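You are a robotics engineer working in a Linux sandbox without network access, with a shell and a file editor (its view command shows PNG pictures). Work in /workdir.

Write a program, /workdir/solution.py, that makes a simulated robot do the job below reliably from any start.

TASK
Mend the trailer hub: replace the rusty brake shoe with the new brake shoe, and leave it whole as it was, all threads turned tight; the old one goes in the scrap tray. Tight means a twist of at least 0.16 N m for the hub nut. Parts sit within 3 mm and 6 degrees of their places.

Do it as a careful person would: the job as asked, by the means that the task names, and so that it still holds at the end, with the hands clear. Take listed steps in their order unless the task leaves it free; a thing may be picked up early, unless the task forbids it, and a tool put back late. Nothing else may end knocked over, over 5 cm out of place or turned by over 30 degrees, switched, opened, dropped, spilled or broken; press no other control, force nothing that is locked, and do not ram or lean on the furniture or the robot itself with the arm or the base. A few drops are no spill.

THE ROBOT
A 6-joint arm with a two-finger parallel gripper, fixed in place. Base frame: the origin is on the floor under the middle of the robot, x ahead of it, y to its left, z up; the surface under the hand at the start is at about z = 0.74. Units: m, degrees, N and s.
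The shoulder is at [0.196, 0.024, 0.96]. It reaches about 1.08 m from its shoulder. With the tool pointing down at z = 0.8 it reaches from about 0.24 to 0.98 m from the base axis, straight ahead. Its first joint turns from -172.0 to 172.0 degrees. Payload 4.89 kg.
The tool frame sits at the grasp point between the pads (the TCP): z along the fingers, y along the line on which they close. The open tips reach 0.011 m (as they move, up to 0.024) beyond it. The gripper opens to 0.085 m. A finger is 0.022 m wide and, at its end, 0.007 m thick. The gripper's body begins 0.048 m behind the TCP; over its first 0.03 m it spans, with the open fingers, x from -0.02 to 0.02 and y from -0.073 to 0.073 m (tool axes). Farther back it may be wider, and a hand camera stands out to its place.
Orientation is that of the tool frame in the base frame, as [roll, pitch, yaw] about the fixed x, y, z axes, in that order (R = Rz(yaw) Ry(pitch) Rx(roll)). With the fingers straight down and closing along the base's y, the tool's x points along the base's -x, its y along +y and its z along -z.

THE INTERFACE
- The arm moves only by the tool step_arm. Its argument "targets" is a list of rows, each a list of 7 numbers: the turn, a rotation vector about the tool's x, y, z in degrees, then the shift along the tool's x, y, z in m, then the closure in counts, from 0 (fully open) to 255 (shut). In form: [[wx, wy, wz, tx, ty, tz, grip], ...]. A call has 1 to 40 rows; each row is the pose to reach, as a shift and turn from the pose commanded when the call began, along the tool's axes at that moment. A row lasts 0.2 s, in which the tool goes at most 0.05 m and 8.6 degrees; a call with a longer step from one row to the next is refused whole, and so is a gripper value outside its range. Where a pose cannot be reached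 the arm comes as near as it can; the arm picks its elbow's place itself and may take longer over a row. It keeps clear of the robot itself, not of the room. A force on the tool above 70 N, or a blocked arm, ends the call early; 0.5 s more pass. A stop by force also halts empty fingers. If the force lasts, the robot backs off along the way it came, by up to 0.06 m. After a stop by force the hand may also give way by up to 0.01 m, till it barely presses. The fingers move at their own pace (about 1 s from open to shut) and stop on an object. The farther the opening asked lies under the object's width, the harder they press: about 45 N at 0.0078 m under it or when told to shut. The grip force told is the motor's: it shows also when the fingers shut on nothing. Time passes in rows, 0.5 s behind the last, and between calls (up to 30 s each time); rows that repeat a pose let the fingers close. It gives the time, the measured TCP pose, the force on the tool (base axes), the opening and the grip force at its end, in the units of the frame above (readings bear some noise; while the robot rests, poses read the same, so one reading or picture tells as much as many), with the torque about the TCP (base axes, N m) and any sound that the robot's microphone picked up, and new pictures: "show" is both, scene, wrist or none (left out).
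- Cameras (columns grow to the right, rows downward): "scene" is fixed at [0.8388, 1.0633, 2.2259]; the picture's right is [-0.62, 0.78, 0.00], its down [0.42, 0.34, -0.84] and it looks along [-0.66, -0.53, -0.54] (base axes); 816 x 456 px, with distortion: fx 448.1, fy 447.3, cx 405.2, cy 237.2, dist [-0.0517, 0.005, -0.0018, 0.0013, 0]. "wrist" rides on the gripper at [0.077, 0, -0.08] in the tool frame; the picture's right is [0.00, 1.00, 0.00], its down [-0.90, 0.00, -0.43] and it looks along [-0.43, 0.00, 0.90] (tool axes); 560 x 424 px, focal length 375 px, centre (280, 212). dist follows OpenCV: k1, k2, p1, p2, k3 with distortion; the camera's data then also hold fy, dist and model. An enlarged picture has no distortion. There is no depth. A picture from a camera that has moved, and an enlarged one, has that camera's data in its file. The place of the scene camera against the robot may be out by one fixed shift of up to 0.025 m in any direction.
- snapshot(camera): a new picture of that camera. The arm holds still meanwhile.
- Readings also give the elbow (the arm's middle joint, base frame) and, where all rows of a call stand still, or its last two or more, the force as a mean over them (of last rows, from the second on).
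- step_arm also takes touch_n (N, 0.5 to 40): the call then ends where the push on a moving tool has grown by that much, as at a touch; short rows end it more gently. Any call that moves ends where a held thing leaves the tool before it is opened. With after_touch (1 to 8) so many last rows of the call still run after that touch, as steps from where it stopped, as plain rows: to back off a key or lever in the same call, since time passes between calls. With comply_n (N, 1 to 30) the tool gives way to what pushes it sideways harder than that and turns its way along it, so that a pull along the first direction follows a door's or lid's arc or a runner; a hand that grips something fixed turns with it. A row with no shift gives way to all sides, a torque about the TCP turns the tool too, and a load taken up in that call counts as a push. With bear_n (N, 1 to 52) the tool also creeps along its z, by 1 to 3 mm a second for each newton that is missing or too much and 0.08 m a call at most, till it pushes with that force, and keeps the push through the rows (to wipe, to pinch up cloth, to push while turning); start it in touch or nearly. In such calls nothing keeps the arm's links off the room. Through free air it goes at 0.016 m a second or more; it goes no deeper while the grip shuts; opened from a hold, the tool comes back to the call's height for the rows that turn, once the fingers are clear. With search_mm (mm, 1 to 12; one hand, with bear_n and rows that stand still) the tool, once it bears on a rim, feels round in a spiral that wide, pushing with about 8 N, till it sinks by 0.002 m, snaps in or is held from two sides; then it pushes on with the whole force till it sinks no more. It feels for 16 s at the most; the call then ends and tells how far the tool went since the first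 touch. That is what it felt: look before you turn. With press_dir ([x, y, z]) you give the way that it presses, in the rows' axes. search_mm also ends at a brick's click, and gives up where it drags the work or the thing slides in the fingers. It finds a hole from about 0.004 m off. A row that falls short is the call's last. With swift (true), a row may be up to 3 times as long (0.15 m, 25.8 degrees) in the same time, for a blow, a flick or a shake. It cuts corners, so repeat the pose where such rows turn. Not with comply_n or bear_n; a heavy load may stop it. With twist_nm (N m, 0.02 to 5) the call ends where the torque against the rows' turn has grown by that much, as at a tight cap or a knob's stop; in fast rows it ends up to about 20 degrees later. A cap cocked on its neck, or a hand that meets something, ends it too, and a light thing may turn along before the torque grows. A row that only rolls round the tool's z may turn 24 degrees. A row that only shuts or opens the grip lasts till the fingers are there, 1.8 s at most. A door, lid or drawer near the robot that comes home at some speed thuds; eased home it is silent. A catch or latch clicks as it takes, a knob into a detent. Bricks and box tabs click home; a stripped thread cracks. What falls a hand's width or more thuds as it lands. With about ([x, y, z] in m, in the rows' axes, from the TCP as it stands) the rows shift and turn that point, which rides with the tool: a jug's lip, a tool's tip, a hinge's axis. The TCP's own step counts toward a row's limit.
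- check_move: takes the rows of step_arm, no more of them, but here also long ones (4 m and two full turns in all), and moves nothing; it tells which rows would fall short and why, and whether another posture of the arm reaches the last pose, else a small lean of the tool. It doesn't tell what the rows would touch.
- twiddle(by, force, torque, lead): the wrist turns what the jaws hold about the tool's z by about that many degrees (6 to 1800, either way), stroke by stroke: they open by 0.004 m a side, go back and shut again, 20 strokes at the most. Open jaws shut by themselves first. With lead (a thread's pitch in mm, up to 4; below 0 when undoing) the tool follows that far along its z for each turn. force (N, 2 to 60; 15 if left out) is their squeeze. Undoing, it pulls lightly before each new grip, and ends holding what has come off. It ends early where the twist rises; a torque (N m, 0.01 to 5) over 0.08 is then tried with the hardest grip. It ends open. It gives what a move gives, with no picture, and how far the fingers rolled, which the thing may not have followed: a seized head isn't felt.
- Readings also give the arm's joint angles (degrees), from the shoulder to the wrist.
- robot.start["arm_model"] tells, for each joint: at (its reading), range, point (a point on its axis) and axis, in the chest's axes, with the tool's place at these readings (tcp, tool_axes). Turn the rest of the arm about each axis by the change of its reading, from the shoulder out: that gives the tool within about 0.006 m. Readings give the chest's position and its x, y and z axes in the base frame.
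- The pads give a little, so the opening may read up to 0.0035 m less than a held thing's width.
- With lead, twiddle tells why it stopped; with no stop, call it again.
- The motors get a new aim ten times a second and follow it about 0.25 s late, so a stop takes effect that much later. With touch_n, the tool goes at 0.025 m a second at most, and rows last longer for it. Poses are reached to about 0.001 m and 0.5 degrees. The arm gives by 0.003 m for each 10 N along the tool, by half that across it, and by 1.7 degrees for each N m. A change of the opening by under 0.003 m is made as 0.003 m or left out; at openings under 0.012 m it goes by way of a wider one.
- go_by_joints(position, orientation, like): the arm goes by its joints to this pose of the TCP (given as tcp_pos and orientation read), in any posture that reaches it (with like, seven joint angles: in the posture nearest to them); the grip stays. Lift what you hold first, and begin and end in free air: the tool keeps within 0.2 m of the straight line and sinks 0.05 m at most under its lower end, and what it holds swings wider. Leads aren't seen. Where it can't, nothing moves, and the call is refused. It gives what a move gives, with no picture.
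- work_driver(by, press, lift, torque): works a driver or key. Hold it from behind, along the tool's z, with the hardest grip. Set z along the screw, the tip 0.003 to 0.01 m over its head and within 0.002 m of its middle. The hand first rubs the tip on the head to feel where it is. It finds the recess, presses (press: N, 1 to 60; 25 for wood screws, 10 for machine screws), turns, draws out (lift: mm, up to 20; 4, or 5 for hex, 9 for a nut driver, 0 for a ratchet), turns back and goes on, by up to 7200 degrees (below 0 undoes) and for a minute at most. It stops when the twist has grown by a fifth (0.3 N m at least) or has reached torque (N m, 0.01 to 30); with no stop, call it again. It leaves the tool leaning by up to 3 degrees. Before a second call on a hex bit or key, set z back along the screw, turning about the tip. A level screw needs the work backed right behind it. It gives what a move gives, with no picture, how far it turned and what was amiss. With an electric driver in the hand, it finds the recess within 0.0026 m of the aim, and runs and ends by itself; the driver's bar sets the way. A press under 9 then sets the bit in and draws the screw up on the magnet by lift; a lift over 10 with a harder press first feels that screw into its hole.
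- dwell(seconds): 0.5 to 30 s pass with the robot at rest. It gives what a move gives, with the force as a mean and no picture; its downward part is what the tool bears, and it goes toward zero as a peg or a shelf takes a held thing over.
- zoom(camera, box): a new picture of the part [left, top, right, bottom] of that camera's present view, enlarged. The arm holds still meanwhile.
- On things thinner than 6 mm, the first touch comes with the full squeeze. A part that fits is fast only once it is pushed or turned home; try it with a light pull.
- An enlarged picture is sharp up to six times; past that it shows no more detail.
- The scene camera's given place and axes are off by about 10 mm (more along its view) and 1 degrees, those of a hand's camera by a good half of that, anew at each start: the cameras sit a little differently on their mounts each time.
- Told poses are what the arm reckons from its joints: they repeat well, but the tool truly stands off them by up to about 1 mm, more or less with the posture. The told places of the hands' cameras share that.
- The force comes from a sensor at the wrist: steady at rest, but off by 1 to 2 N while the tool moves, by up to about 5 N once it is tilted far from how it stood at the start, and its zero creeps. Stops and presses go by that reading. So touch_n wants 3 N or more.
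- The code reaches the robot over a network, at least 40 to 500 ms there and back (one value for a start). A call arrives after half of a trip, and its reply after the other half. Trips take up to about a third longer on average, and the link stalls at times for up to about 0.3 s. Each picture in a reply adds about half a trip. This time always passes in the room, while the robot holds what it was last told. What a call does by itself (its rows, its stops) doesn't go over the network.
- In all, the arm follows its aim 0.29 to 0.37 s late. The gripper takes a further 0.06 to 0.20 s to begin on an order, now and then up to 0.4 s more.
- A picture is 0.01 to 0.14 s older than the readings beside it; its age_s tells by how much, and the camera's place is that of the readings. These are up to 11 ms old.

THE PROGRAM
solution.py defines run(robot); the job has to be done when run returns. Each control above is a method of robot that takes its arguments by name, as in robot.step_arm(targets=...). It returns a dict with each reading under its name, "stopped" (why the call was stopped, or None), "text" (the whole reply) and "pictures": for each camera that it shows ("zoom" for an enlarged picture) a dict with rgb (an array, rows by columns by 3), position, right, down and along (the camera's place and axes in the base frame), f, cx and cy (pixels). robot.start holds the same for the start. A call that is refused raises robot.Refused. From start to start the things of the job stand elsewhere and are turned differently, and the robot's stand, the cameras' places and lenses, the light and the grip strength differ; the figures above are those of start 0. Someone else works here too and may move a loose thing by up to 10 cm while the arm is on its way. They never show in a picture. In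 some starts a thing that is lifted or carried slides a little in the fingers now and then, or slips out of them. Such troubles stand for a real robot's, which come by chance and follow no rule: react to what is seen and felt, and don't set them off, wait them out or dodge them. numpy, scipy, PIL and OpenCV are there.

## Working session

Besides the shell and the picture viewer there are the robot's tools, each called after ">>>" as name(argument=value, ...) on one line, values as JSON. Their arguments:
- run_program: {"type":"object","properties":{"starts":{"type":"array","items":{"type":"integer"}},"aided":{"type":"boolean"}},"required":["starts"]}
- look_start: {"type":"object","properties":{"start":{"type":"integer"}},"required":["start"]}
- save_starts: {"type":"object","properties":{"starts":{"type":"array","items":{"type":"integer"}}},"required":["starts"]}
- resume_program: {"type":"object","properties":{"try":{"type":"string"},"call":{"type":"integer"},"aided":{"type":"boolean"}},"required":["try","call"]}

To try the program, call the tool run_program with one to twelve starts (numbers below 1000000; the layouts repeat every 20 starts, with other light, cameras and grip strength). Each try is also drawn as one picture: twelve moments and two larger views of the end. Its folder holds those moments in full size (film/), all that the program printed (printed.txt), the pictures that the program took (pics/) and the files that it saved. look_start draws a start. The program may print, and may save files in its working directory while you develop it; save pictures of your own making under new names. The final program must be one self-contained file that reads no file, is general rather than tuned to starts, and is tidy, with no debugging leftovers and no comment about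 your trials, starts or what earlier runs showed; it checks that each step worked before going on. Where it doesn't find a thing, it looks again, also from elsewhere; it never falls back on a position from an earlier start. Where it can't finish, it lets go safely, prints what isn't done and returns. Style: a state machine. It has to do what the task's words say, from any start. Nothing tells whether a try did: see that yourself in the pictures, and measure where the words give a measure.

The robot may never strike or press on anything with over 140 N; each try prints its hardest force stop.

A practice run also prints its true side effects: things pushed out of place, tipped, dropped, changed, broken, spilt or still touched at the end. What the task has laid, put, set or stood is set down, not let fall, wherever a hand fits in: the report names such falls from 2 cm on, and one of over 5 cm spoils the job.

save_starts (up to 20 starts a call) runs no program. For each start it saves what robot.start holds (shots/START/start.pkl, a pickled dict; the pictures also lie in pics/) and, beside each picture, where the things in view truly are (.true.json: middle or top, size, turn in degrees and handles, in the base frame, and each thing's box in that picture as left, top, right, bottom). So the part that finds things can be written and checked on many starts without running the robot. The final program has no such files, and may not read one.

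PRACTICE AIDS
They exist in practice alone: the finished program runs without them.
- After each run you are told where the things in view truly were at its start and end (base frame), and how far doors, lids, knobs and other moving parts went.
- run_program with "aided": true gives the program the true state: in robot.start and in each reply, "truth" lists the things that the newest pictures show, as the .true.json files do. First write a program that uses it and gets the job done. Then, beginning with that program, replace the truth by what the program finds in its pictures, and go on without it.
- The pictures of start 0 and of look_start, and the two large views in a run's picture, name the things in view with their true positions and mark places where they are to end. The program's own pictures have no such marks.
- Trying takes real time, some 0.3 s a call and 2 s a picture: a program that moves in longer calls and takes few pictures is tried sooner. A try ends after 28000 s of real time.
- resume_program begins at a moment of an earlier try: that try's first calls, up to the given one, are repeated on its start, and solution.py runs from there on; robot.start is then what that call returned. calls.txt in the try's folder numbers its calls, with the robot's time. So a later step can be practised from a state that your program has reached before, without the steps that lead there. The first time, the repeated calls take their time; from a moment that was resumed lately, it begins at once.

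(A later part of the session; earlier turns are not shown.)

```bash
cd /workdir; cat src/f_job.py
```

```text
# ---------------------------------------------------------------- the job

class State(Enum):
    NEXT = auto()
    FIND_HUB = auto()
    CALIBRATE = auto()
    SURVEY = auto()
    LOCATE = auto()
    APPROACH = auto()
    GRIP = auto()
    LOOSEN = auto()
    SET_DOWN = auto()
    INSERT = auto()
    PRESS = auto()
    TIGHTEN = auto()
    RECOVER = auto()
    DONE = auto()


class Goal(Enum):
    HUB = "measure the hub"
    BRAKE = "measure the brake"
    FOUND = "find the {}"
    PARKED = "take off the {}"
    SCRAPPED = "scrap the {}"
    FITTED = "fit the {}"


BENCH_TOP = 0.745   # roughly; a touch on the hub gives the true level
ROUNDS = 14         # how often one step of the plan may be begun


class Job:
    """Each state is the method of its name, which returns the next state."""

    def __init__(self, robot):
        self.robot, self.arm = robot, Arm(robot)
        self.mount = np.zeros(6)
        self.hub = self.bench = None
        self.dust_cap, self.drum, self.tray = DustCap(), Drum(), Tray()
        self.old_shoe, self.new_shoe = RustyShoe(), Shoe()
        self.hub_parts = [self.dust_cap, Nut(), Washer(), Bearing(), self.drum]
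        self.springs = [ReturnSpring(-1), ReturnSpring(1)]
        self.brake_parts = [SteadyCap(), SteadySpring(), *self.springs]
        self.plan = [(Goal.HUB, None), (Goal.FOUND, self.tray), (Goal.FOUND, self.new_shoe),
                     *((Goal.PARKED, part) for part in self.hub_parts), (Goal.BRAKE, None),
                     *((Goal.PARKED, part) for part in self.brake_parts),
                     (Goal.SCRAPPED, self.old_shoe), (Goal.FITTED, self.new_shoe),
                     *((Goal.FITTED, part) for part in self.brake_parts[::-1] + self.springs + self.hub_parts[::-1])]
        self.step = -1
        self.goal = self.part = self.view = self.grasp = self.hold = None
        self.rounds = self.presses = 0
        self.mirages = []

    def run(self):
        state = State.NEXT
        try:
            while state is not State.DONE:
                try:
                    state = getattr(self, state.name.lower())()
                except (Trouble, self.robot.Refused) as trouble:
                    print(f"{self.describe(self.goal, self.part)}: {trouble}")
                    self.count_round()
                    state = State.RECOVER
            print("The hub has its new shoe and is whole again; the rusty shoe is in the scrap tray.")
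        except GiveUp as reason:
            print(f"Giving up: {reason}. Not done:", "; ".join(self.describe(*step) for step in self.plan[self.step:]))
        self.withdraw()

    @staticmethod
    def describe(goal, part):
        return goal.value.format(part and part.name)

    def count_round(self):
        self.rounds += 1
        if self.rounds > ROUNDS:
            raise GiveUp("too many attempts")

    def first_state(self):
        return {Goal.HUB: State.FIND_HUB, Goal.BRAKE: State.SURVEY}.get(self.goal, State.LOCATE)

    # ---- moving and looking

    @property
    def facing(self):
        return self.hub.yaw + 90

    def move(self, tool, gap=None):
        arm = self.arm
        opening = arm.opening if gap is None else gap
        turned = Rotation.from_matrix(arm.aim.axes.T @ tool.axes).magnitude()
        if span(arm.aim.centre, tool.centre) < 0.008 and turned < 0.15 and opening < arm.opening + 0.003:
            places = [tool.centre]
        else:
            places = self.bench.route(arm.aim, tool, max(opening, arm.opening), self.part, self.hold)
        arm.go(places, tool.axes, gap=gap)

    def look(self):
        self.view = View(self.robot.snapshot(camera="wrist")["pictures"]["wrist"], self.mount)
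        return self.view

    def look_from(self, place, yaw):
        """A picture from this place or from one nearer to the robot; None where there is none."""
        for inward in (0, 0.04, 0.08, 0.14):
            tool = self.bench.over(Pose(place + polar(inward, heading(self.arm.base - place)), down(yaw)))
            if self.arm.reaches(tool):
                self.move(tool, FULL_OPENING)
                return self.look()
        return None

    def lookouts(self, part):
        """Places and yaws to look for a part from: over where it should be, then all over the pan."""
        last = self.hub.point([*part.spot, 0])
        if part.pose is not None:
            last = part.pose.point(part.posts[:, :3].mean(0))
            height = max(self.bench.level + (0.19 if span(last, self.hub.centre) < 0.09 else 0.135), last[2] + 0.04 + part.radius)
            yield at_height(last, height), part.side
            for spin in (0, 90, -90):
                yield at_height(last + polar(0.03, self.facing + spin), height + 0.04), self.facing + spin
        tour = [(u, 0.11, 90) for u in (-0.33, -0.17, 0, 0.17, 0.33)] + [(-0.08, -0.08, 180), (0.08, -0.08, 0)]
        tour += [(u, 0.24, 90) for u in (-0.2, 0.1, 0.35)]
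        for u, v, yaw in sorted(tour, key=lambda stop: span(self.hub.point([*stop[:2], 0]), last) + (stop[1] > 0.2)):
            yield self.hub.point([u, v, 0.23]), self.hub.yaw + yaw

    def recognise(self, view, part):
        """Looks for a part in a picture: on its seat, where it was left, then anywhere."""
        if part.pose is not None:
            if part.seat is not None and part.off_seat(part.pose) < 0.04:
                pose = part.fit([view], part.seat, 0.001, spin=part.spin)
                if pose.match > 0.5 and part.sits(pose):
                    part.pose, part.seated = Pose(part.seat.centre, pose.axes), True
                    return True
            pose = part.fit([view], part.pose, 0.002, spin=3)
            if not part.seated and pose.match > 0.65 and span(pose.centre, part.pose.centre) < 0.005:
                part.pose = pose
                return True
        poses = [pose for pose in self.bench.search(view, part, self.mirages) if pose.match > 0.7]
        if poses:
            part.pose, part.seated, part.side = poses[0], False, yaw_of(self.arm.aim.axes)
        return bool(poses)

    def sight(self, part):
        for _ in range(2):
            for place, yaw in list(self.lookouts(part)):
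                view = self.look_from(place, yaw)
                if view is not None and self.recognise(view, part):
                    return
            self.mirages = []
        raise GiveUp(f"the {part.name} is nowhere to be seen")

    # ---- states that measure

    def next(self):
        self.step += 1
        if self.step == len(self.plan):
            return State.DONE
        self.goal, self.part = self.plan[self.step]
        self.rounds = self.presses = 0
        self.mirages = []
        return self.first_state()

    def find_hub(self):
        """Looks round from where the hand stands, till it sees the drum's face with its bolt holes."""
        arm, drum = self.arm, self.drum
        start = arm.aim.centre
        inward = heading(arm.base - start)
        glances = [Pose(start + lift * UP, down(inward + spin, -15)) for lift in (0, 0.12) for spin in (0, 55, 110, -55, -110)]
        for tool in [None] + glances:
            if tool is not None:
                if not arm.reaches(tool):
                    continue
                arm.go([tool.centre], tool.axes)
            view = self.look()
            level = BENCH_TOP + drum.home[2] - drum.foot
            poses = search(view, drum, [level], lambda points, _: span(points, view.position) < 0.8)
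            if poses and poses[0].score > 0.36:
                yaw = heading(arm.base - poses[0].centre) - 90
                self.hub = upright(at_height(poses[0].centre, BENCH_TOP), yaw + wrap(poses[0].yaw - yaw, 90))
                return State.CALIBRATE
        raise GiveUp("the hub is nowhere to be seen")

    def calibrate(self):
        """Feels for the level of the hub, and finds its place and the camera's from the bolt holes."""
        arm, drum, cap = self.arm, self.drum, self.dust_cap
        above = self.hub.point([0, 0.04, 0.33])
        arm.go([at_height(arm.aim.centre, max(arm.aim.centre[2], above[2])), above], down(self.facing))
        face = drum.fit([self.look()], self.hub.carry(upright(drum.home)), 0.005, 0.005, 2, rounds=24)
        if face.score < 0.36:
            raise Trouble("that was not the hub")
        top = at_height(face.centre, BENCH_TOP + cap.home[2] + cap.top + tip_reach(0.01))
        arm.go([top + 0.02 * UP], gap=0.01)
        if not arm.feel(top - 0.02 * UP):
            raise Trouble("the dust cap is not there")
        level = BENCH_TOP + arm.pose.centre[2] - top[2]
        face = upright(at_height(face.centre, level + drum.home[2]), face.yaw)
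        arm.rise(0.03)
        sightings = []
        for yaw, v, height in ((90, 0, 0.2), (200, 0, 0.2), (200, 0, 0.28), (90, -0.05, 0.24), (-10, 0, 0.28), (-10, 0, 0.2)):
            tool = Pose(face.point([0, v, height - drum.home[2]]), down(face.yaw + yaw))
            if arm.reaches(tool):
                arm.go([arm.aim.centre, tool.centre], tool.axes, gap=FULL_OPENING)
                view = self.look()
                seen = drum.fit([view], face, 0.005, 0.006, 1, rounds=24)
                holes = [fit([view], "light", ring(0.0056, 0, 24, hole=True), upright(seen.point(hole)), 0.0005) for hole in BOLT_HOLES]
                sightings += [(view, hole, view.project(found.centre)) for hole, found in zip(BOLT_HOLES, holes) if found.match > 0.95]
        if len(sightings) < 10:
            raise Trouble("too few bolt holes are in sight")
        mount, face, error = calibrate(sightings, face)
        if error > 0.8:
            raise Trouble("the pictures of the hub do not agree")
        self.mount, self.hub = mount, upright(at_height(face.centre, level), face.yaw)
        things = [part.mount(self.hub, self.facing, self.facing) for part in self.hub_parts]
        self.bench = Bench(self.hub, things + [self.tray, self.new_shoe], drum)
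        return State.NEXT

    def survey(self):
        """Finds the rusty side of the open brake, and the brake's frame from its two steady caps."""
        caps, rust = [], []
        for half in (0, 180):
            side = self.hub.carry(upright([0, 0, 0], half))
            view = self.look_from(side.point([0, 0, 0.185 + 0.01 * self.rounds]), side.yaw)
            if view is None:
                raise Trouble("the brake cannot be looked at")
            caps.append(SteadyCap().fit([view], side.carry(upright(SteadyCap.home)), 0.0015))
            rust.append(self.old_shoe.fit([view], side.carry(upright(Shoe.home)), 0.001, spin=1).match)
        if max(rust) < min(rust) + 0.25 or min(cap.match for cap in caps) < 0.6:
            raise Trouble("the brake does not look as it should")
        rusty, sound = caps if rust[0] > rust[1] else caps[::-1]
        yaw = heading(rusty.centre - sound.centre)
        brake = upright(at_height(rusty.centre, self.bench.level) - polar(SteadyCap.home[0], yaw), yaw)
        opposite = upright(brake.centre, yaw + 180)
        shoe_pose = self.new_shoe.pose
        for part in [*self.brake_parts, self.old_shoe, self.new_shoe]:
            part.mount(brake, self.facing, yaw)
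        self.new_shoe.pose, self.new_shoe.side, self.new_shoe.seated = shoe_pose, self.facing, False
        self.bench.things += [*self.brake_parts, self.old_shoe, Block().mount(brake, 0, 0)]
        self.bench.things += [kind().mount(opposite, 0, 0) for kind in (Shoe, SteadyCap, SteadySpring, Block)]
        return State.NEXT

    def locate(self):
        """Finds the part, and sees whether the step is done."""
        self.count_round()
        self.sight(self.part)
        return self.verdict()

    def verdict(self):
        part = self.part
        if self.goal is Goal.FOUND:
            return State.NEXT
        if self.goal is Goal.PARKED:
            return State.NEXT if not part.seated and self.bench.is_aside(part) else State.APPROACH
        if self.goal is Goal.SCRAPPED:
            return State.NEXT if not part.seated and self.is_scrapped() else State.APPROACH
        if part.seated and (part.fast or not (part.press or isinstance(part, Nut))):
            return State.NEXT
        return State.PRESS if part.seated and part.press and self.presses < 2 else State.APPROACH

    def is_scrapped(self):
        view, tray = self.view, self.tray
        if tray.fit([view], tray.pose, 0.001).match < 0.6:
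            self.sight(tray)
        self.view = view
        posts = tray.pose.local(self.part.pose.point(self.part.posts[:, :3]))
        return (abs(posts[:, :2]) < tray.half[:2]).all() and self.part.pose.tilt < 10

    # ---- states that handle a part

    def choose_grasp(self):
        part, posts = self.part, self.bench.posts(self.part)
        wanted = part.hand if part.seated else part.side

        def cost(grasp):
            room = 1 if part.seated else hand_room(grasp.tool, grasp.opening, posts)
            slant = part.righting(grasp.tool.relate(part.pose))[0][1]
            return grasp.cost + abs(wrap(yaw_of(grasp.tool.axes) - wanted)) / 180 + 800 * max(0, 0.006 - room) + slant / 30

        grasps = part.grasps(part.pose)
        grasps += [grasp.leaned(lean) for grasp in grasps for lean in (-20, 20)]
        for grasp in sorted(grasps, key=cost):
            if self.arm.reaches(grasp.tool):
                return grasp
        raise GiveUp(f"the {part.name} is out of reach")

    def approach(self):
        """Measures a loose part from near by, with the picture in which it was found as a second view."""
        part, far = self.part, self.view
        self.grasp = self.choose_grasp()
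        if part.seated:
            return State.GRIP
        self.move(self.bench.over(self.grasp.tool.shifted(0.045 * UP)), FULL_OPENING)
        views = [far, self.look()]
        free = part.fit(views, part.pose, 0.0015, 0.004, 3, 5, rounds=28)
        flat = part.fit(views, self.bench.rest_near(part, free), 0.001, spin=2)
        pose = flat if flat.score > 0.93 * free.score else free
        if min(part.fit([view], pose, 0.0003, rounds=2).match for view in views) < 0.45:
            self.mirages.append(np.r_[part.pose.point(part.anchor), 0.006])
            part.pose = Pose(at_height(part.pose.centre, self.bench.level + part.foot), part.pose.axes)
            raise Trouble("it is not where it seemed to be")
        part.pose, part.side = pose, yaw_of(self.grasp.tool.axes)
        if part.sits(pose) and abs(pose.centre[2] - part.seat.centre[2]) < 0.002 and pose.tilt < 4:
            part.seated = True
            return self.verdict()
        self.grasp = self.choose_grasp()
        return State.GRIP

    def grip(self):
        part, arm, tool = self.part, self.arm, self.grasp.tool
        self.move(tool.shifted((part.top - part.tip + 0.01) * UP), self.grasp.opening)
        arm.feel(tool.centre)
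        if arm.pose.centre[2] > tool.centre[2] + 0.004:
            raise Trouble("the fingers met something on their way")
        tool = Pose(at_height(tool.centre, arm.pose.centre[2]), tool.axes)
        arm.close(self.grasp.width, part.squeeze)
        self.hold = tool.relate(part.pose)
        return State.LOOSEN

    def loosen(self):
        """Draws the part straight off its pin, if it is on one."""
        part, arm = self.part, self.arm
        part.seated = part.fast = False
        if part.off_seat(part.pose) < 0.006:
            if isinstance(part, Nut):
                self.unscrew()
            elif part.press:
                arm.rise(0.012, pace=0.001)
            height = arm.aim.carry(self.hold).centre[2] - part.seat.centre[2]
            arm.rise(max(part.entry + 0.008 - height, 0.002), pace=0.012)
        else:
            arm.rise(0.015, pace=0.008)
        return State.INSERT if self.goal is Goal.FITTED and self.grasp.fits else State.SET_DOWN

    def unscrew(self):
        """Turns the nut stroke by stroke, till a light pull lifts it."""
        nut, arm = self.part, self.arm
        for _ in range(12):
            back = nut.period * np.floor((arm.roll_limit - 1 - arm.roll) / nut.period)
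            if back > 0:
                arm.least_width = None
                arm.spin(-back, gap=nut.opening)
                arm.close(nut.width, nut.squeeze)
            stroke = nut.period * np.floor((arm.roll_limit - 1 + arm.roll) / nut.period)
            arm.spin(stroke, nut.pitch * stroke / 360)
            before = arm.pose.centre[2]
            arm.push(-0.004)
            if arm.pose.centre[2] > before + 0.0025:
                return
            arm.push(0.004)
        arm.least_width = None
        raise Trouble("it does not come off")

    def tool_for(self, pose):
        """The tool's pose that puts the held part at this one."""
        axes = pose.axes @ self.hold.axes.T
        return Pose(pose.centre - axes @ self.hold.centre, axes)

    def scrap_berths(self):
        tray, shoe = self.tray.pose, self.part
        place = at_height(tray.centre, self.bench.level + Tray.floor + shoe.foot) + polar(0.01, heading(self.arm.base - tray.centre))
        tools = [self.tool_for(upright(place - polar(0.0485, yaw), yaw)) for yaw in (tray.yaw, tray.yaw + 180)]
        return sorted(tools, key=lambda tool: abs(wrap(yaw_of(tool.axes) - self.facing)))

    def set_down(self):
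        part, arm = self.part, self.arm
        berths = chain(self.scrap_berths() if self.goal is Goal.SCRAPPED else (), self.bench.berths(part, self.hold, self.grasp.opening))
        tool = next((tool for tool in islice(berths, 150) if arm.reaches(tool)), None)
        if tool is None:
            raise GiveUp(f"there is no room for the {part.name}")
        self.move(tool.shifted(0.025 * UP))
        arm.feel(tool.centre - 0.01 * UP)
        self.let_go(self.bench.rest_near(part, tool.carry(self.hold)), yaw_of(tool.axes))
        return State.LOCATE

    def let_go(self, pose, side):
        self.part.pose, self.part.side, self.hold = pose, side, None
        self.arm.release(self.grasp.opening, 0.04)

    def seat_tool(self):
        """The tool's pose with the held part on its seat, turned as near to the usual yaw as its shape allows."""
        part = self.part
        spin = wrap(part.hand - yaw_of(self.tool_for(part.seat).axes))
        if part.period:
            spin = part.period * round(spin / part.period)
        tool = self.tool_for(Pose(part.seat.centre, turn("z", spin) @ part.seat.axes))
        if np.hypot(*tool.axes[:2, 2]) > np.sin(np.radians(7)):
            raise Trouble("it hangs askew in the fingers")
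        return tool

    def gauge(self):
        """Sees how the part sits in the fingers."""
        part, tool = self.part, self.arm.pose
        expected = tool.carry(self.hold)
        sight = [self.look()], part.colour, part.outline_held(self.hold)
        pose = fit(*sight, expected, 0.001, spin=float(part.sways))
        if part.sways:
            free = fit(*sight, pose, 0.001, 0.001, 1, 3, rounds=24)
            pose = pose if pose.score > 0.93 * free.score else free
        slid = np.linalg.norm(pose.point(part.nose) - expected.point(part.nose))
        if pose.match < 0.35 or slid > (0.005 if part.sways else 0.0015) or abs(self.arm.opening - self.grasp.width) > 0.003:
            raise Trouble("it has slid in the fingers")
        self.hold = tool.relate(pose if part.sways else expected.shifted(0.6 * (pose.centre - expected.centre)))

    def insert(self):
        """Lowers the part onto its seat; where it catches, follows the side push or feels round."""
        part, arm = self.part, self.arm
        self.move(self.seat_tool().shifted((part.entry + 0.012) * UP))
        self.gauge()
        tool = self.seat_tool()
        self.move(tool.shifted((part.entry + 0.008) * UP))
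        free, aside = arm.force, np.zeros(3)

        def height():
            return arm.pose.centre[2] - tool.centre[2]

        for attempt in range(10):
            arm.feel(tool.centre + aside - 0.004 * UP)
            if height() > part.proud:
                arm.push(0.0025)
            on_pin = attempt >= 4 and height() < min(part.entry - 0.006, 0.02)
            if height() <= part.proud or on_pin:
                break
            push = arm.force - free
            if push[2] > 3:
                side = np.hypot(*push[:2])
                aside = aside + 0.0007 * at_height(push, 0) / side if side > 1.2 else polar(0.001 + 0.00015 * attempt, 137 * attempt)
                arm.rise(0.007)
        else:
            raise Trouble("it does not go onto its seat")
        if isinstance(part, Nut):
            return State.TIGHTEN
        self.let_go(part.seat, part.gaze)
        return State.PRESS if part.press else State.LOCATE

    def press(self):
        """Presses the part home with the fingertips."""
        part, arm = self.part, self.arm
        self.presses += 1
        top = part.seat.centre + (part.top + tip_reach(part.press)) * UP - polar(part.ahead, part.hand)
        self.move(Pose(top + 0.016 * UP, down(part.hand)), part.press)
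        if arm.feel(top - 0.003 * UP) and arm.pose.centre[2] < top[2] + 0.009:
            arm.sounds = ""
            for depth in (0.011, 0.007):
                arm.push(depth)
                if "snap" in arm.sounds:
                    break
            part.fast = "snap" in arm.sounds if part.clicks else arm.pose.centre[2] < top[2] + 0.0012
        arm.go([top + 0.025 * UP], pace=0.01)
        return State.LOCATE

    def tighten(self):
        nut, arm = self.part, self.arm
        tool = self.seat_tool()
        nut.fast = arm.screw(nut.pitch, nut.torque) and arm.pose.centre[2] < tool.centre[2] + 0.0045
        self.let_go(nut.seat, nut.gaze)
        return State.LOCATE

    def recover(self):
        """Gets the hand clear; what it still holds is set down, to be taken anew."""
        part, arm = self.part, self.arm
        if arm.holding:
            arm.rise(0.02, pace=0.01)
            return State.SET_DOWN
        if self.hold is not None:
            fallen = arm.pose.carry(self.hold)
            part.pose = Pose(at_height(fallen.centre, self.bench.level + part.foot), fallen.axes)
            part.side, self.hold = yaw_of(arm.aim.axes), None
        arm.release(max(arm.opening, self.grasp.opening if self.grasp else 0), 0.04)
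        return self.first_state()

    def withdraw(self):
        """Sets down what the hand still holds, and lifts the hand clear."""
        arm = self.arm
        for move in (lambda: arm.holding and arm.feel(at_height(arm.aim.centre, self.bench.level)),
                     lambda: arm.release(min(arm.opening + 0.012, FULL_OPENING), 0.1)):
            try:
                move()
            except (Trouble, self.robot.Refused) as trouble:
                print(f"While withdrawing: {trouble}")


def run(robot):
    Job(robot).run()
```

```bash
cd /workdir; cat u0.py u1.py pk.py; ls runs | tail -12; ls shots | tr '\n' ' '; cat runs/032_start117/printed.txt | cut -c1-220
```

```text
import pickle,glob,time,json
exec(''.join(open(f).read() for f in sorted(glob.glob('src/*.py'))))
def loadf(f,mount=None):
    r=pickle.load(open(f,'rb')); p,l,t=r[:3]; x=r[3] if len(r)>3 else {}
    if p['rgb'].ndim<3: p['rgb']=cv2.imdecode(p['rgb'],1)[:,:,::-1].copy()
    v=View(p,x.get('mount',np.zeros(6)) if mount is None else mount); v.truth=t; v.now=l; v.name=f
    for k in('hub','hold','seat','pose'): setattr(v,k,Pose(*x[k]) if x.get(k) else None)
    v.tool=Pose(np.array(l['tcp_pos']),Rotation.from_euler('xyz',l['orientation'],degrees=True).as_matrix())
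    return v
def load(d,pat,mount=None): return [loadf(f,mount) for f in sorted(glob.glob(f'runs/{d}/v*{pat}.pkl'))]
def tru(v,name,near=None):
    near=v.now['tcp_pos'] if near is None else near
    o=[o for o in v.truth if o['name']==name]
    return min(o,key=lambda o:np.linalg.norm(np.array(o['centre'])-near)) if o else None
def pic(v,sc=1):
    im=cv2.resize(v.picture['rgb'][:,:,::-1],None,fx=sc,fy=sc,interpolation=cv2.INTER_CUBIC)
    if hasattr(v,'name'): cv2.putText(im,v.name[5:-4].replace('_start',' '),(4,16),0,.55,(0,255,255),1,16)
    return im
def draw(v,o,p,sc=1,im=None):
    if im is None: im=pic(v,sc)
    ray=p.local(v.position)-o[:,:3]
    a,b=(ray*o[:,6:9]).sum(1)>0,(ray*o[:,9:12]).sum(1)>0; live=np.where(o[:,12]>0,a^b,a&b)
    for q in (v.project(p.point(o[live,:3]))+.5)*sc-.5: cv2.circle(im,(int(q[0]*16),int(q[1]*16)),20,(0,255,0),-1,16,4)
    return im
def sheet(ims,cols,name='m.png',sc=1):
    ims=[cv2.resize(i,None,fx=sc,fy=sc,interpolation=cv2.INTER_AREA) for i in ims]
    while len(ims)%cols: ims.append(ims[0]*0)
    cv2.imwrite(name,np.vstack([np.hstack(ims[i:i+cols]) for i in range(0,len(ims),cols)]))
def mm(v,d=0): return '('+' '.join(f'{x*1000:.{d}f}' for x in v)+')'
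from u0 import *
ims=[]
for n in range(20):
    s=pickle.load(open(f'shots/{n}/start.pkl','rb'))
    T={o['name']:o for f in glob.glob(f'shots/{n}/pics/*.true.json') for o in json.load(open(f))['things']}
    v=View(s['pictures']['wrist']); d=Drum(); t=time.time()
    R=search(v,d,[.745+.032],lambda p,l:span(p,v.position)<.7)
    o=T.get('brake drum',T.get('stub axle stand',T.get('dust cap',{'centre':[0,0,0],'yaw':0})))
    H=np.array(o['centre']); px=v.project(at_height(H,.8275))
    print(n,np.round(s['tcp_pos'],2),H,'px',px.round(0),'%.1fs'%(time.time()-t),[(round(float(span(r.centre,H)),3),round(r.match,2),round(r.score,2)) for r in R[:1]+R[4:5]],round(wrap(R[0].yaw-o['yaw'],90)))
    ims.append(draw(v,d.outline,R[0]))
sheet(ims,5,sc=.6)
print(s.keys()); print(s['arm_model'])
import sys
from u0 import *
sheet([pic(loadf(f)) for f in sys.argv[3:]],int(sys.argv[1]),sc=float(sys.argv[2]))
027_start0
028_start1
029_start1
029_start14
030_start0
031_start0
032_start100
032_start105
032_start108
032_start115
032_start116
032_start117
0 1 10 11 12 13 14 15 16 17 18 19 2 3 4 5 6 7 8 9 #0 measure the hub t=0 call=0
  FIND_HUB v0 S[0.82/0.58 0.60/0.23] (-172 299 430)
  CAL n18 rms0.25 mount(0.1 2.0 -0.9)[-0.06  0.24 -0.1 ] level 0.7451 err(0 0 1) true tilt 0
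#1 find the scrap tray t=36 call=24
  LOCATE v8 S[1.00/0.57 0.60/0.31] (336 73 15) tilt 1 err(0 -1 -0) true tilt 0
#2 find the new brake shoe t=41 call=27
  LOCATE v9 S[1.00/0.66 0.92/0.27] (205 73 23) tilt 1 err(0 4 7) true tilt 0
#3 take off the dust cap t=45 call=30
  LOCATE v10 0.90/0.48d0.2t0 seated err(0 0 -0) true tilt 0
  GRIP w=0.0497 yaw 90 cost 0.0 fits True
      [38] step_arm ['heard: pop']  F [0.1, 0.5, -0.6] w 0.0497 at (0 -0 160)
  SET_DOWN v11 (-244 116 87)
  LOCATE v11 1.00/0.63d0.7t0 (-244 116 23) tilt 0 err(0 0 -0) true tilt 0
#4 take off the hub nut t=74 call=46
  LOCATE v12 0.98/0.58d0.4t0 seated err(0 0 0) true tilt 0
  GRIP w=0.0299 yaw 90 cost 0.0 fits True
  SET_DOWN v13 (-33 142 66)
  LOCATE v13 1.00/0.90d0.4t0 (-33 142 8) tilt 0 err(-0 -0 0) true tilt 0
#5 take off the thrust washer t=171 call=90
  LOCATE v14 0.57/0.26d1.0t0 seated err(0 0 0) true tilt 0
  GRIP w=0.038 yaw 90 cost 0.0 fits True
  SET_DOWN v15 (33 141 64)
  LOCATE v15 0.66/0.29d1.6t0 (32 143 3) tilt 0 err(-1 1 0) true tilt 0
#6 take off the small bearing t=194 call=105
  LOCATE v16 0.78/0.31d0.1t0 seated err(0 0 1) true tilt 0
  GRIP w=0.0467 yaw 90 cost 0.0 fits True
  SET_DOWN v17 (-159 138 69)
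  LOCATE v17 1.00/0.47d0.9t0 (-160 137 7) tilt 0 err(0 -0 1) true tilt 0
#7 take off the brake drum t=221 call=121
  LOCATE v18 1.00/0.64d0.3t0 seated err(0 0 1) true tilt 0
  GRIP w=0.066 yaw 90 cost 0.0 fits True
  SET_DOWN v19 (-260 -45 109)
  LOCATE v19 1.00/0.60d0.3t0 (-260 -45 50) tilt 0 err(0 0 1) true tilt 0
#8 measure the brake t=247 call=136
      unreachable (0 0 185) would fall short: row 25 (row 25: joint 6 at its end (1 is at the shoulder); short by 0.00
      unreachable (-8 39 185) would fall short: row 23, 24, 25 (row 23: joint 6 at its end (1 is at the shoulder); short
      unreachable (-16 78 185) would fall short: row 23, 24, 25 (row 23: joint 6 at its end (1 is at the shoulder); short
      unreachable (-28 137 185) would fall short: row 23, 24, 25 (row 23: joint 6 at its end (1 is at the shoulder); short
  SURVEY v20 1.00/0.49d0.1t0 0.00/0.01d0.8t0 (0 0 185)
measure the brake: the brake cannot be looked at
  RECOVER v21 (-0 0 225)
  SURVEY v21 1.00/0.44d0.3t0 0.05/0.01d2.5t0 1.00/0.53d0.2t0 0.92/0.42d0.5t0 (0 0 195)
#9 take off the steady cap t=264 call=150
  LOCATE v23 1.00/0.41d0.6t0 seated err(0 0 0) true tilt 0
  GRIP w=0.0161 yaw -180 cost 0.0 fits True
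      [158] step_arm ['heard: pop']  F [0.0, 0.5, -0.3] w 0.0161 at (-56 -0 100)
  SET_DOWN v24 (-144 60 66)
  LOCATE v24 1.00/0.41d0.6t0 (-148 60 5) tilt 0 err(0 1 0) true tilt 0
#10 take off the steady spring t=289 call=166
  LOCATE v25 0.80/0.44d1.4t0 seated err(0 0 1) true tilt 0
  GRIP w=0.0124 yaw -180 cost 0.0 fits True
  SET_DOWN v26 (-130 16 66)
  LOCATE v26 0.97/0.47d1.5t0 (-135 15 6) tilt 0 err(-0 0 1) true tilt 0
#11 take off the return spring t=312 call=181
  LOCATE v27 0.94/0.46d1.5t0 seated err(-0 1 -0) true tilt 0
  GRIP w=0.046 yaw 90 cost 0.0 fits True
  SET_DOWN v28 (77 77 77)
  LOCATE v28 0.94/0.47d1.0t0 (76 77 2) tilt 0 err(-0 0 -0) true tilt 0
#12 take off the return spring t=338 call=196
  LOCATE v29 0.94/0.43d1.3t0 seated err(0 0 -0) true tilt 0
  GRIP w=0.046 yaw 90 cost 0.0 fits True
  SET_DOWN v30 (-77 77 78)
  LOCATE v30 0.92/0.49d0.4t0 (-77 77 2) tilt 0 err(0 -0 -0) true tilt 0
#13 scrap the rusty brake shoe t=366 call=211
  LOCATE v31 1.00/0.44d0.3t0 seated err(-0 1 1) true tilt 0
  GRIP w=0.0069 yaw 70 cost 0.0 fits False
  SET_DOWN v32 (308 106 89)
  LOCATE v32 0.84/0.34d1.5t0 0.85/0.44d1.0t1 (318 80 16) tilt 0 err(-1 -0 -3) true tilt 0
#14 fit the new brake shoe t=396 call=226
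  LOCATE v33 1.00/0.62d0.7t1 (205 72 23) tilt 1 err(1 3 7) true tilt 0
  APPROACH v34 0.98/0.59d4.3t3 0.99/0.63d0.9t0 (206 69 16) tilt 0 err(2 0 1) true tilt 0
  GRIP w=0.0071 yaw -58 cost 0.0 fits True
      in (-0.1 -0.2 27.2) [0.8 0.4 0. ]
      in (-0.2 0.0 23.9) [-0.1  1.5 -0.6]
      in (-0.2 0.1 15.9) [0.4 1.  0.5]
      in (-0.1 0.2 13.5) [0.8 0.1 0.1]
      in (-0.1 0.2 13.5) [ 0.5  0.9 -0.3]
      in (-0.1 -0.1 11.5) [0.  3.7 1.5]
      in (-0.3 0.2 5.6) [ 0.3  0.9 -0.1]
      in (-0.4 0.0 4.3) [0.1 4.3 2.7]
  INSERT v35 0.98/0.56d1.3t0 1.00/0.75d3.4t3 (-69 -27 115)
  LOCATE v36 0.85/0.51d1.0t0 seated err(-0 0 1) true tilt 0
#15 fit the return spring t=442 call=252
  LOCATE v37 0.92/0.46d0.2t0 (-77 77 2) tilt 0 err(1 0 -0) true tilt 0
  APPROACH v38 0.94/0.44d0.4t2 0.92/0.44d0.1t0 (-77 77 2) tilt 0 err(1 0 -0) true tilt 0
  GRIP w=0.046 yaw 135 cost 0.0 fits True
      in (0.1 -0.2 -0.5) [-0.4  0.2  0.8]
  INSERT v39 0.47/0.14d0.8t0 0.44/0.14d0.7t2 (1 -42 113)
  LOCATE v40 0.94/0.46d1.9t0 seated err(-1 0 -0) true tilt 0
#16 fit the return spring t=471 call=271
  LOCATE v41 0.94/0.49d0.5t0 (76 76 2) tilt 0 err(-0 1 -0) true tilt 0
  APPROACH v42 0.95/0.46d0.0t2 0.90/0.46d0.1t0 (76 76 2) tilt 0 err(-0 1 -0) true tilt 0
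  GRIP w=0.046 yaw 45 cost 0.0 fits True
      in (0.0 0.3 -0.0) [-0.5 -0.8  0.3]
  INSERT v43 0.83/0.30d0.3t0 0.83/0.31d0.3t3 (0 42 114)
  LOCATE v44 0.94/0.46d1.5t0 seated err(-0 -0 -0) true tilt 0
#17 fit the steady spring t=503 call=290
  LOCATE v45 0.97/0.44d0.9t0 (-134 15 6) tilt 0 err(0 0 1) true tilt 0
  APPROACH v46 1.00/0.46d12.1t9 0.97/0.42d5.3t0 (-138 15 18) tilt 9 err(-4 0 12) true tilt 0
  GRIP w=0.0076 yaw -180 cost 0.0 fits False
fit the steady spring: the fingers have not closed on it
  RECOVER v47 (-136 15 78)
  LOCATE v47 1.00/0.49d0.7t9 (-138 15 18) tilt 9 err(-4 0 12) true tilt 0
  APPROACH v48 0.98/0.45d1.9t8 0.97/0.41d4.2t0 (-138 15 16) tilt 8 err(-4 -0 10) true tilt 0
  GRIP w=0.008 yaw -180 cost 0.0 fits False
fit the steady spring: the fingers have not closed on it
  RECOVER v49 (-135 14 77)
  LOCATE v49 1.00/0.51d1.2t8 (-137 14 16) tilt 8 err(-3 0 10) true tilt 0
  APPROACH v50 1.00/0.48d1.9t3 1.00/0.46d3.4t0 (-133 14 6) tilt 0 err(1 0 1) true tilt 0
  GRIP w=0.0124 yaw -180 cost 0.0 fits True
      in (-0.2 -0.1 0.0) [-0.6 -0.7  0.5]
  INSERT v51 1.00/0.39d0.8t0 (-57 0 115)
  LOCATE v52 0.87/0.41d1.6t0 seated err(0 0 1) true tilt 0
#18 fit the steady cap t=560 call=331
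  LOCATE v53 1.00/0.40d0.1t0 (-147 60 5) tilt 0 err(0 1 0) true tilt 0
  APPROACH v54 1.00/0.37d0.5t0 1.00/0.37d0.2t0 (-147 60 5) tilt 0 err(0 1 0) true tilt 0
  GRIP w=0.0161 yaw -180 cost 0.0 fits True
      in (-0.4 -0.3 0.9) [ 0.2 -1.   1.2]
  INSERT v55 0.94/0.30d0.1t0 (-57 0 128)
      [350] step_arm ['heard: snap']  F [0.8, 5.2, 19.0] w 0.008 at (-56 0 95)
  PRESS fast True
  LOCATE v56 1.00/0.45d0.1t0 seated err(0 0 0) true tilt 0
#19 fit the return spring t=595 call=354
  LOCATE v57 0.94/0.47d1.5t0 seated err(-0 -0 -0) true tilt 0
#20 fit the return spring t=598 call=357
  LOCATE v58 0.97/0.45d1.8t0 seated err(-1 0 -0) true tilt 0
#21 fit the brake drum t=601 call=360
  LOCATE v59 1.00/0.64d0.2t0 (-260 -45 50) tilt 0 err(1 0 1) true tilt 0
  APPROACH v60 1.00/0.57d0.2t0 1.00/0.57d0.0t0 (-260 -45 50) tilt 0 err(1 0 1) true tilt 0
  GRIP w=0.066 yaw 90 cost 0.0 fits True
      in (0.1 0.1 0.2) [-0.3  0.4  1.1]
  INSERT v61 0.70/0.38d0.2t0 (0 0 141)
  LOCATE v62 1.00/0.63d0.4t0 seated err(0 0 1) true tilt 0
#22 fit the small bearing t=634 call=379
  LOCATE v63 1.00/0.48d0.4t0 (-160 137 7) tilt 0 err(-0 0 1) true tilt 0
  APPROACH v64 1.00/0.43d0.4t1 1.00/0.42d0.3t0 (-160 137 7) tilt 0 err(-0 0 1) true tilt 0
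  GRIP w=0.0467 yaw 90 cost 0.0 fits True
      in (-0.1 -0.2 3.5) [-0.2  0.1  1.8]
  INSERT v65 1.00/0.33d0.6t0 (0 1 174)
  PRESS fast True
  LOCATE v66 0.78/0.32d0.7t0 seated err(0 0 1) true tilt 0
#23 fit the thrust washer t=673 call=403
  LOCATE v67 0.64/0.26d0.6t0 S[0.70/0.32 0.04/0.03] 0.73/0.28d0.8t0 (32 144 3) tilt 0 err(-0 2 0) true tilt 0
  APPROACH v69 0.79/0.32d2.0t8 0.69/0.29d1.0t0 (32 144 5) tilt 8 err(-0 2 2) true tilt 0
  GRIP w=0.038 yaw 90 cost 0.0 fits False
  SET_DOWN v70 (139 140 64)
      unreachable (170 140 175) would fall short: row 23, 24, 25 (row 23: joint 6 at its end (1 is at the shoulder); short
      unreachable (151 176 175) would fall short: row 23, 24, 25 (row 23: joint 6 at its end (1 is at the shoulder); short
      unreachable (133 211 175) would fall short: row 23, 24, 25 (row 23: joint 6 at its end (1 is at the shoulder); short
      unreachable (105 264 175) would fall short: row 23, 24, 25 (row 23: joint 6 at its end (1 is at the shoulder); short
  LOCATE v70 0.59/0.22d1.2t0 S[0.64/0.26 0.00/0.03] 0.29/0.12d6.4t0 S[0.57/0.20 0.04/0.03] 0.45/0.15d3.3t0 S[0.52/0.16 0.04/0.03] 1.00/0.58d2.2t0 (139 138 3) tilt 0 err(-0 1 0) true tilt 0
  APPROACH v74 0.81/0.37d2.3t7 0.81/0.35d1.1t0 (139 137 1) tilt 7 err(-1 0 -2) true tilt 0
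  GRIP w=0.038 yaw 90 cost 0.0 fits False
  SET_DOWN v75 (140 138 64)
  LOCATE v75 0.71/0.31d0.7t0 (139 141 3) tilt 0 err(-0 2 0) true tilt 0
  APPROACH v76 0.73/0.30d1.3t10 0.69/0.28d0.8t0 (139 141 3) tilt 0 err(-0 2 0) true tilt 0
  GRIP w=0.038 yaw 90 cost 0.0 fits True
      in (-0.3 -0.0 22.6) [ 0.7 -0.1 -0.6]
      in (-0.4 -0.0 20.3) [ 0.6  0.2 -0.3]
      in (-0.2 -0.0 0.1) [1.1 0.  1.1]
  INSERT v77 0.86/0.35d0.4t0 (0 0 181)
  LOCATE v78 0.62/0.28d0.4t0 seated err(0 1 0) true tilt 0
#24 fit the hub nut t=766 call=470
  LOCATE v79 1.00/0.89d0.4t0 (-33 142 8) tilt 0 err(-0 0 0) true tilt 0
  APPROACH v80 1.00/0.84d0.2t1 1.00/0.83d0.1t0 (-33 142 8) tilt 0 err(-0 0 0) true tilt 0
  GRIP w=0.0299 yaw 91 cost 0.0 fits True
      in (-0.0 -0.5 6.2) [0.1 0.1 1. ]
  INSERT v81 0.98/0.64d0.6t0 (0 -1 156)
      [486] twiddle []  F [-0.1, 0.3, 0.4] w 0.0453 at (0 -0 152)
      [487] twiddle [] the twist at the wrist rose to the torque asked for F [0.1, 0.3, -0.4] w 0.0453 at (0 0 150)
  TIGHTEN fast True
  LOCATE v82 1.00/0.60d0.5t0 seated err(0 0 0) true tilt 0
#25 fit the dust cap t=909 call=491
  LOCATE v83 1.00/0.60d0.2t0 (-245 116 23) tilt 0 err(-0 0 -0) true tilt 0
  APPROACH v84 1.00/0.59d0.2t0 1.00/0.59d0.1t0 (-245 116 23) tilt 0 err(0 0 -0) true tilt 0
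  GRIP w=0.0497 yaw 90 cost 0.0 fits True
      in (0.3 -0.6 0.1) [ 0.  -0.7  0.6]
  INSERT v85 0.79/0.32d0.5t0 (1 -0 188)
      [511] step_arm ['heard: snap']  F [0.4, 6.2, 29.9] w 0.0205 at (-0 -0 171)
  PRESS fast True
  LOCATE v86 0.90/0.49d0.1t0 seated err(0 0 -0) true tilt 0
#26 fit the dust cap t=951 call=515
The hub has its new shoe and is whole again; the rusty shoe is in the scrap tray.
END t 953.8 calls 516
```

>>> save_starts(starts=[100,101,102,103,104,105,106,107,108,109,110,111,112,113,114,115,116,117,118,119])

```text
shots/100: start.pkl, pics/000_scene.true.json, pics/000_wrist.true.json
shots/101: start.pkl, pics/000_scene.true.json, pics/000_wrist.true.json
shots/102: start.pkl, pics/000_scene.true.json, pics/000_wrist.true.json
shots/103: start.pkl, pics/000_scene.true.json, pics/000_wrist.true.json
shots/104: start.pkl, pics/000_scene.true.json, pics/000_wrist.true.json
shots/105: start.pkl, pics/000_scene.true.json, pics/000_wrist.true.json
shots/106: start.pkl, pics/000_scene.true.json, pics/000_wrist.true.json
shots/107: start.pkl, pics/000_scene.true.json, pics/000_wrist.true.json
shots/108: start.pkl, pics/000_scene.true.json, pics/000_wrist.true.json
shots/109: start.pkl, pics/000_scene.true.json, pics/000_wrist.true.json
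shots/110: start.pkl, pics/000_scene.true.json, pics/000_wrist.true.json
shots/111: start.pkl, pics/000_scene.true.json, pics/000_wrist.true.json
shots/112: start.pkl, pics/000_scene.true.json, pics/000_wrist.true.json
shots/113: start.pkl, pics/000_scene.true.json, pics/000_wrist.true.json
shots/114: start.pkl, pics/000_scene.true.json, pics/000_wrist.true.json
shots/115: start.pkl, pics/000_scene.true.json, pics/000_wrist.true.json
shots/116: start.pkl, pics/000_scene.true.json, pics/000_wrist.true.json
shots/117: start.pkl, pics/000_scene.true.json, pics/000_wrist.true.json
shots/118: start.pkl, pics/000_scene.true.json, pics/000_wrist.true.json
shots/119: start.pkl, pics/000_scene.true.json, pics/000_wrist.true.json
```

>>> save_starts(starts=[120,121,122,123,124,125,126,127,128,129,130,131,132,133,134,135,136,137,138,139])

```text
shots/120: start.pkl, pics/000_scene.true.json, pics/000_wrist.true.json
shots/121: start.pkl, pics/000_scene.true.json, pics/000_wrist.true.json
shots/122: start.pkl, pics/000_scene.true.json, pics/000_wrist.true.json
shots/123: start.pkl, pics/000_scene.true.json, pics/000_wrist.true.json
shots/124: start.pkl, pics/000_scene.true.json, pics/000_wrist.true.json
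shots/125: start.pkl, pics/000_scene.true.json, pics/000_wrist.true.json
shots/126: start.pkl, pics/000_scene.true.json, pics/000_wrist.true.json
shots/127: start.pkl, pics/000_scene.true.json, pics/000_wrist.true.json
shots/128: start.pkl, pics/000_scene.true.json, pics/000_wrist.true.json
shots/129: start.pkl, pics/000_scene.true.json, pics/000_wrist.true.json
shots/130: start.pkl, pics/000_scene.true.json, pics/000_wrist.true.json
shots/131: start.pkl, pics/000_scene.true.json, pics/000_wrist.true.json
shots/132: start.pkl, pics/000_scene.true.json, pics/000_wrist.true.json
shots/133: start.pkl, pics/000_scene.true.json, pics/000_wrist.true.json
shots/134: start.pkl, pics/000_scene.true.json, pics/000_wrist.true.json
shots/135: start.pkl, pics/000_scene.true.json, pics/000_wrist.true.json
shots/136: start.pkl, pics/000_scene.true.json, pics/000_wrist.true.json
shots/137: start.pkl, pics/000_scene.true.json, pics/000_wrist.true.json
shots/138: start.pkl, pics/000_scene.true.json, pics/000_wrist.true.json
shots/139: start.pkl, pics/000_scene.true.json, pics/000_wrist.true.json
```

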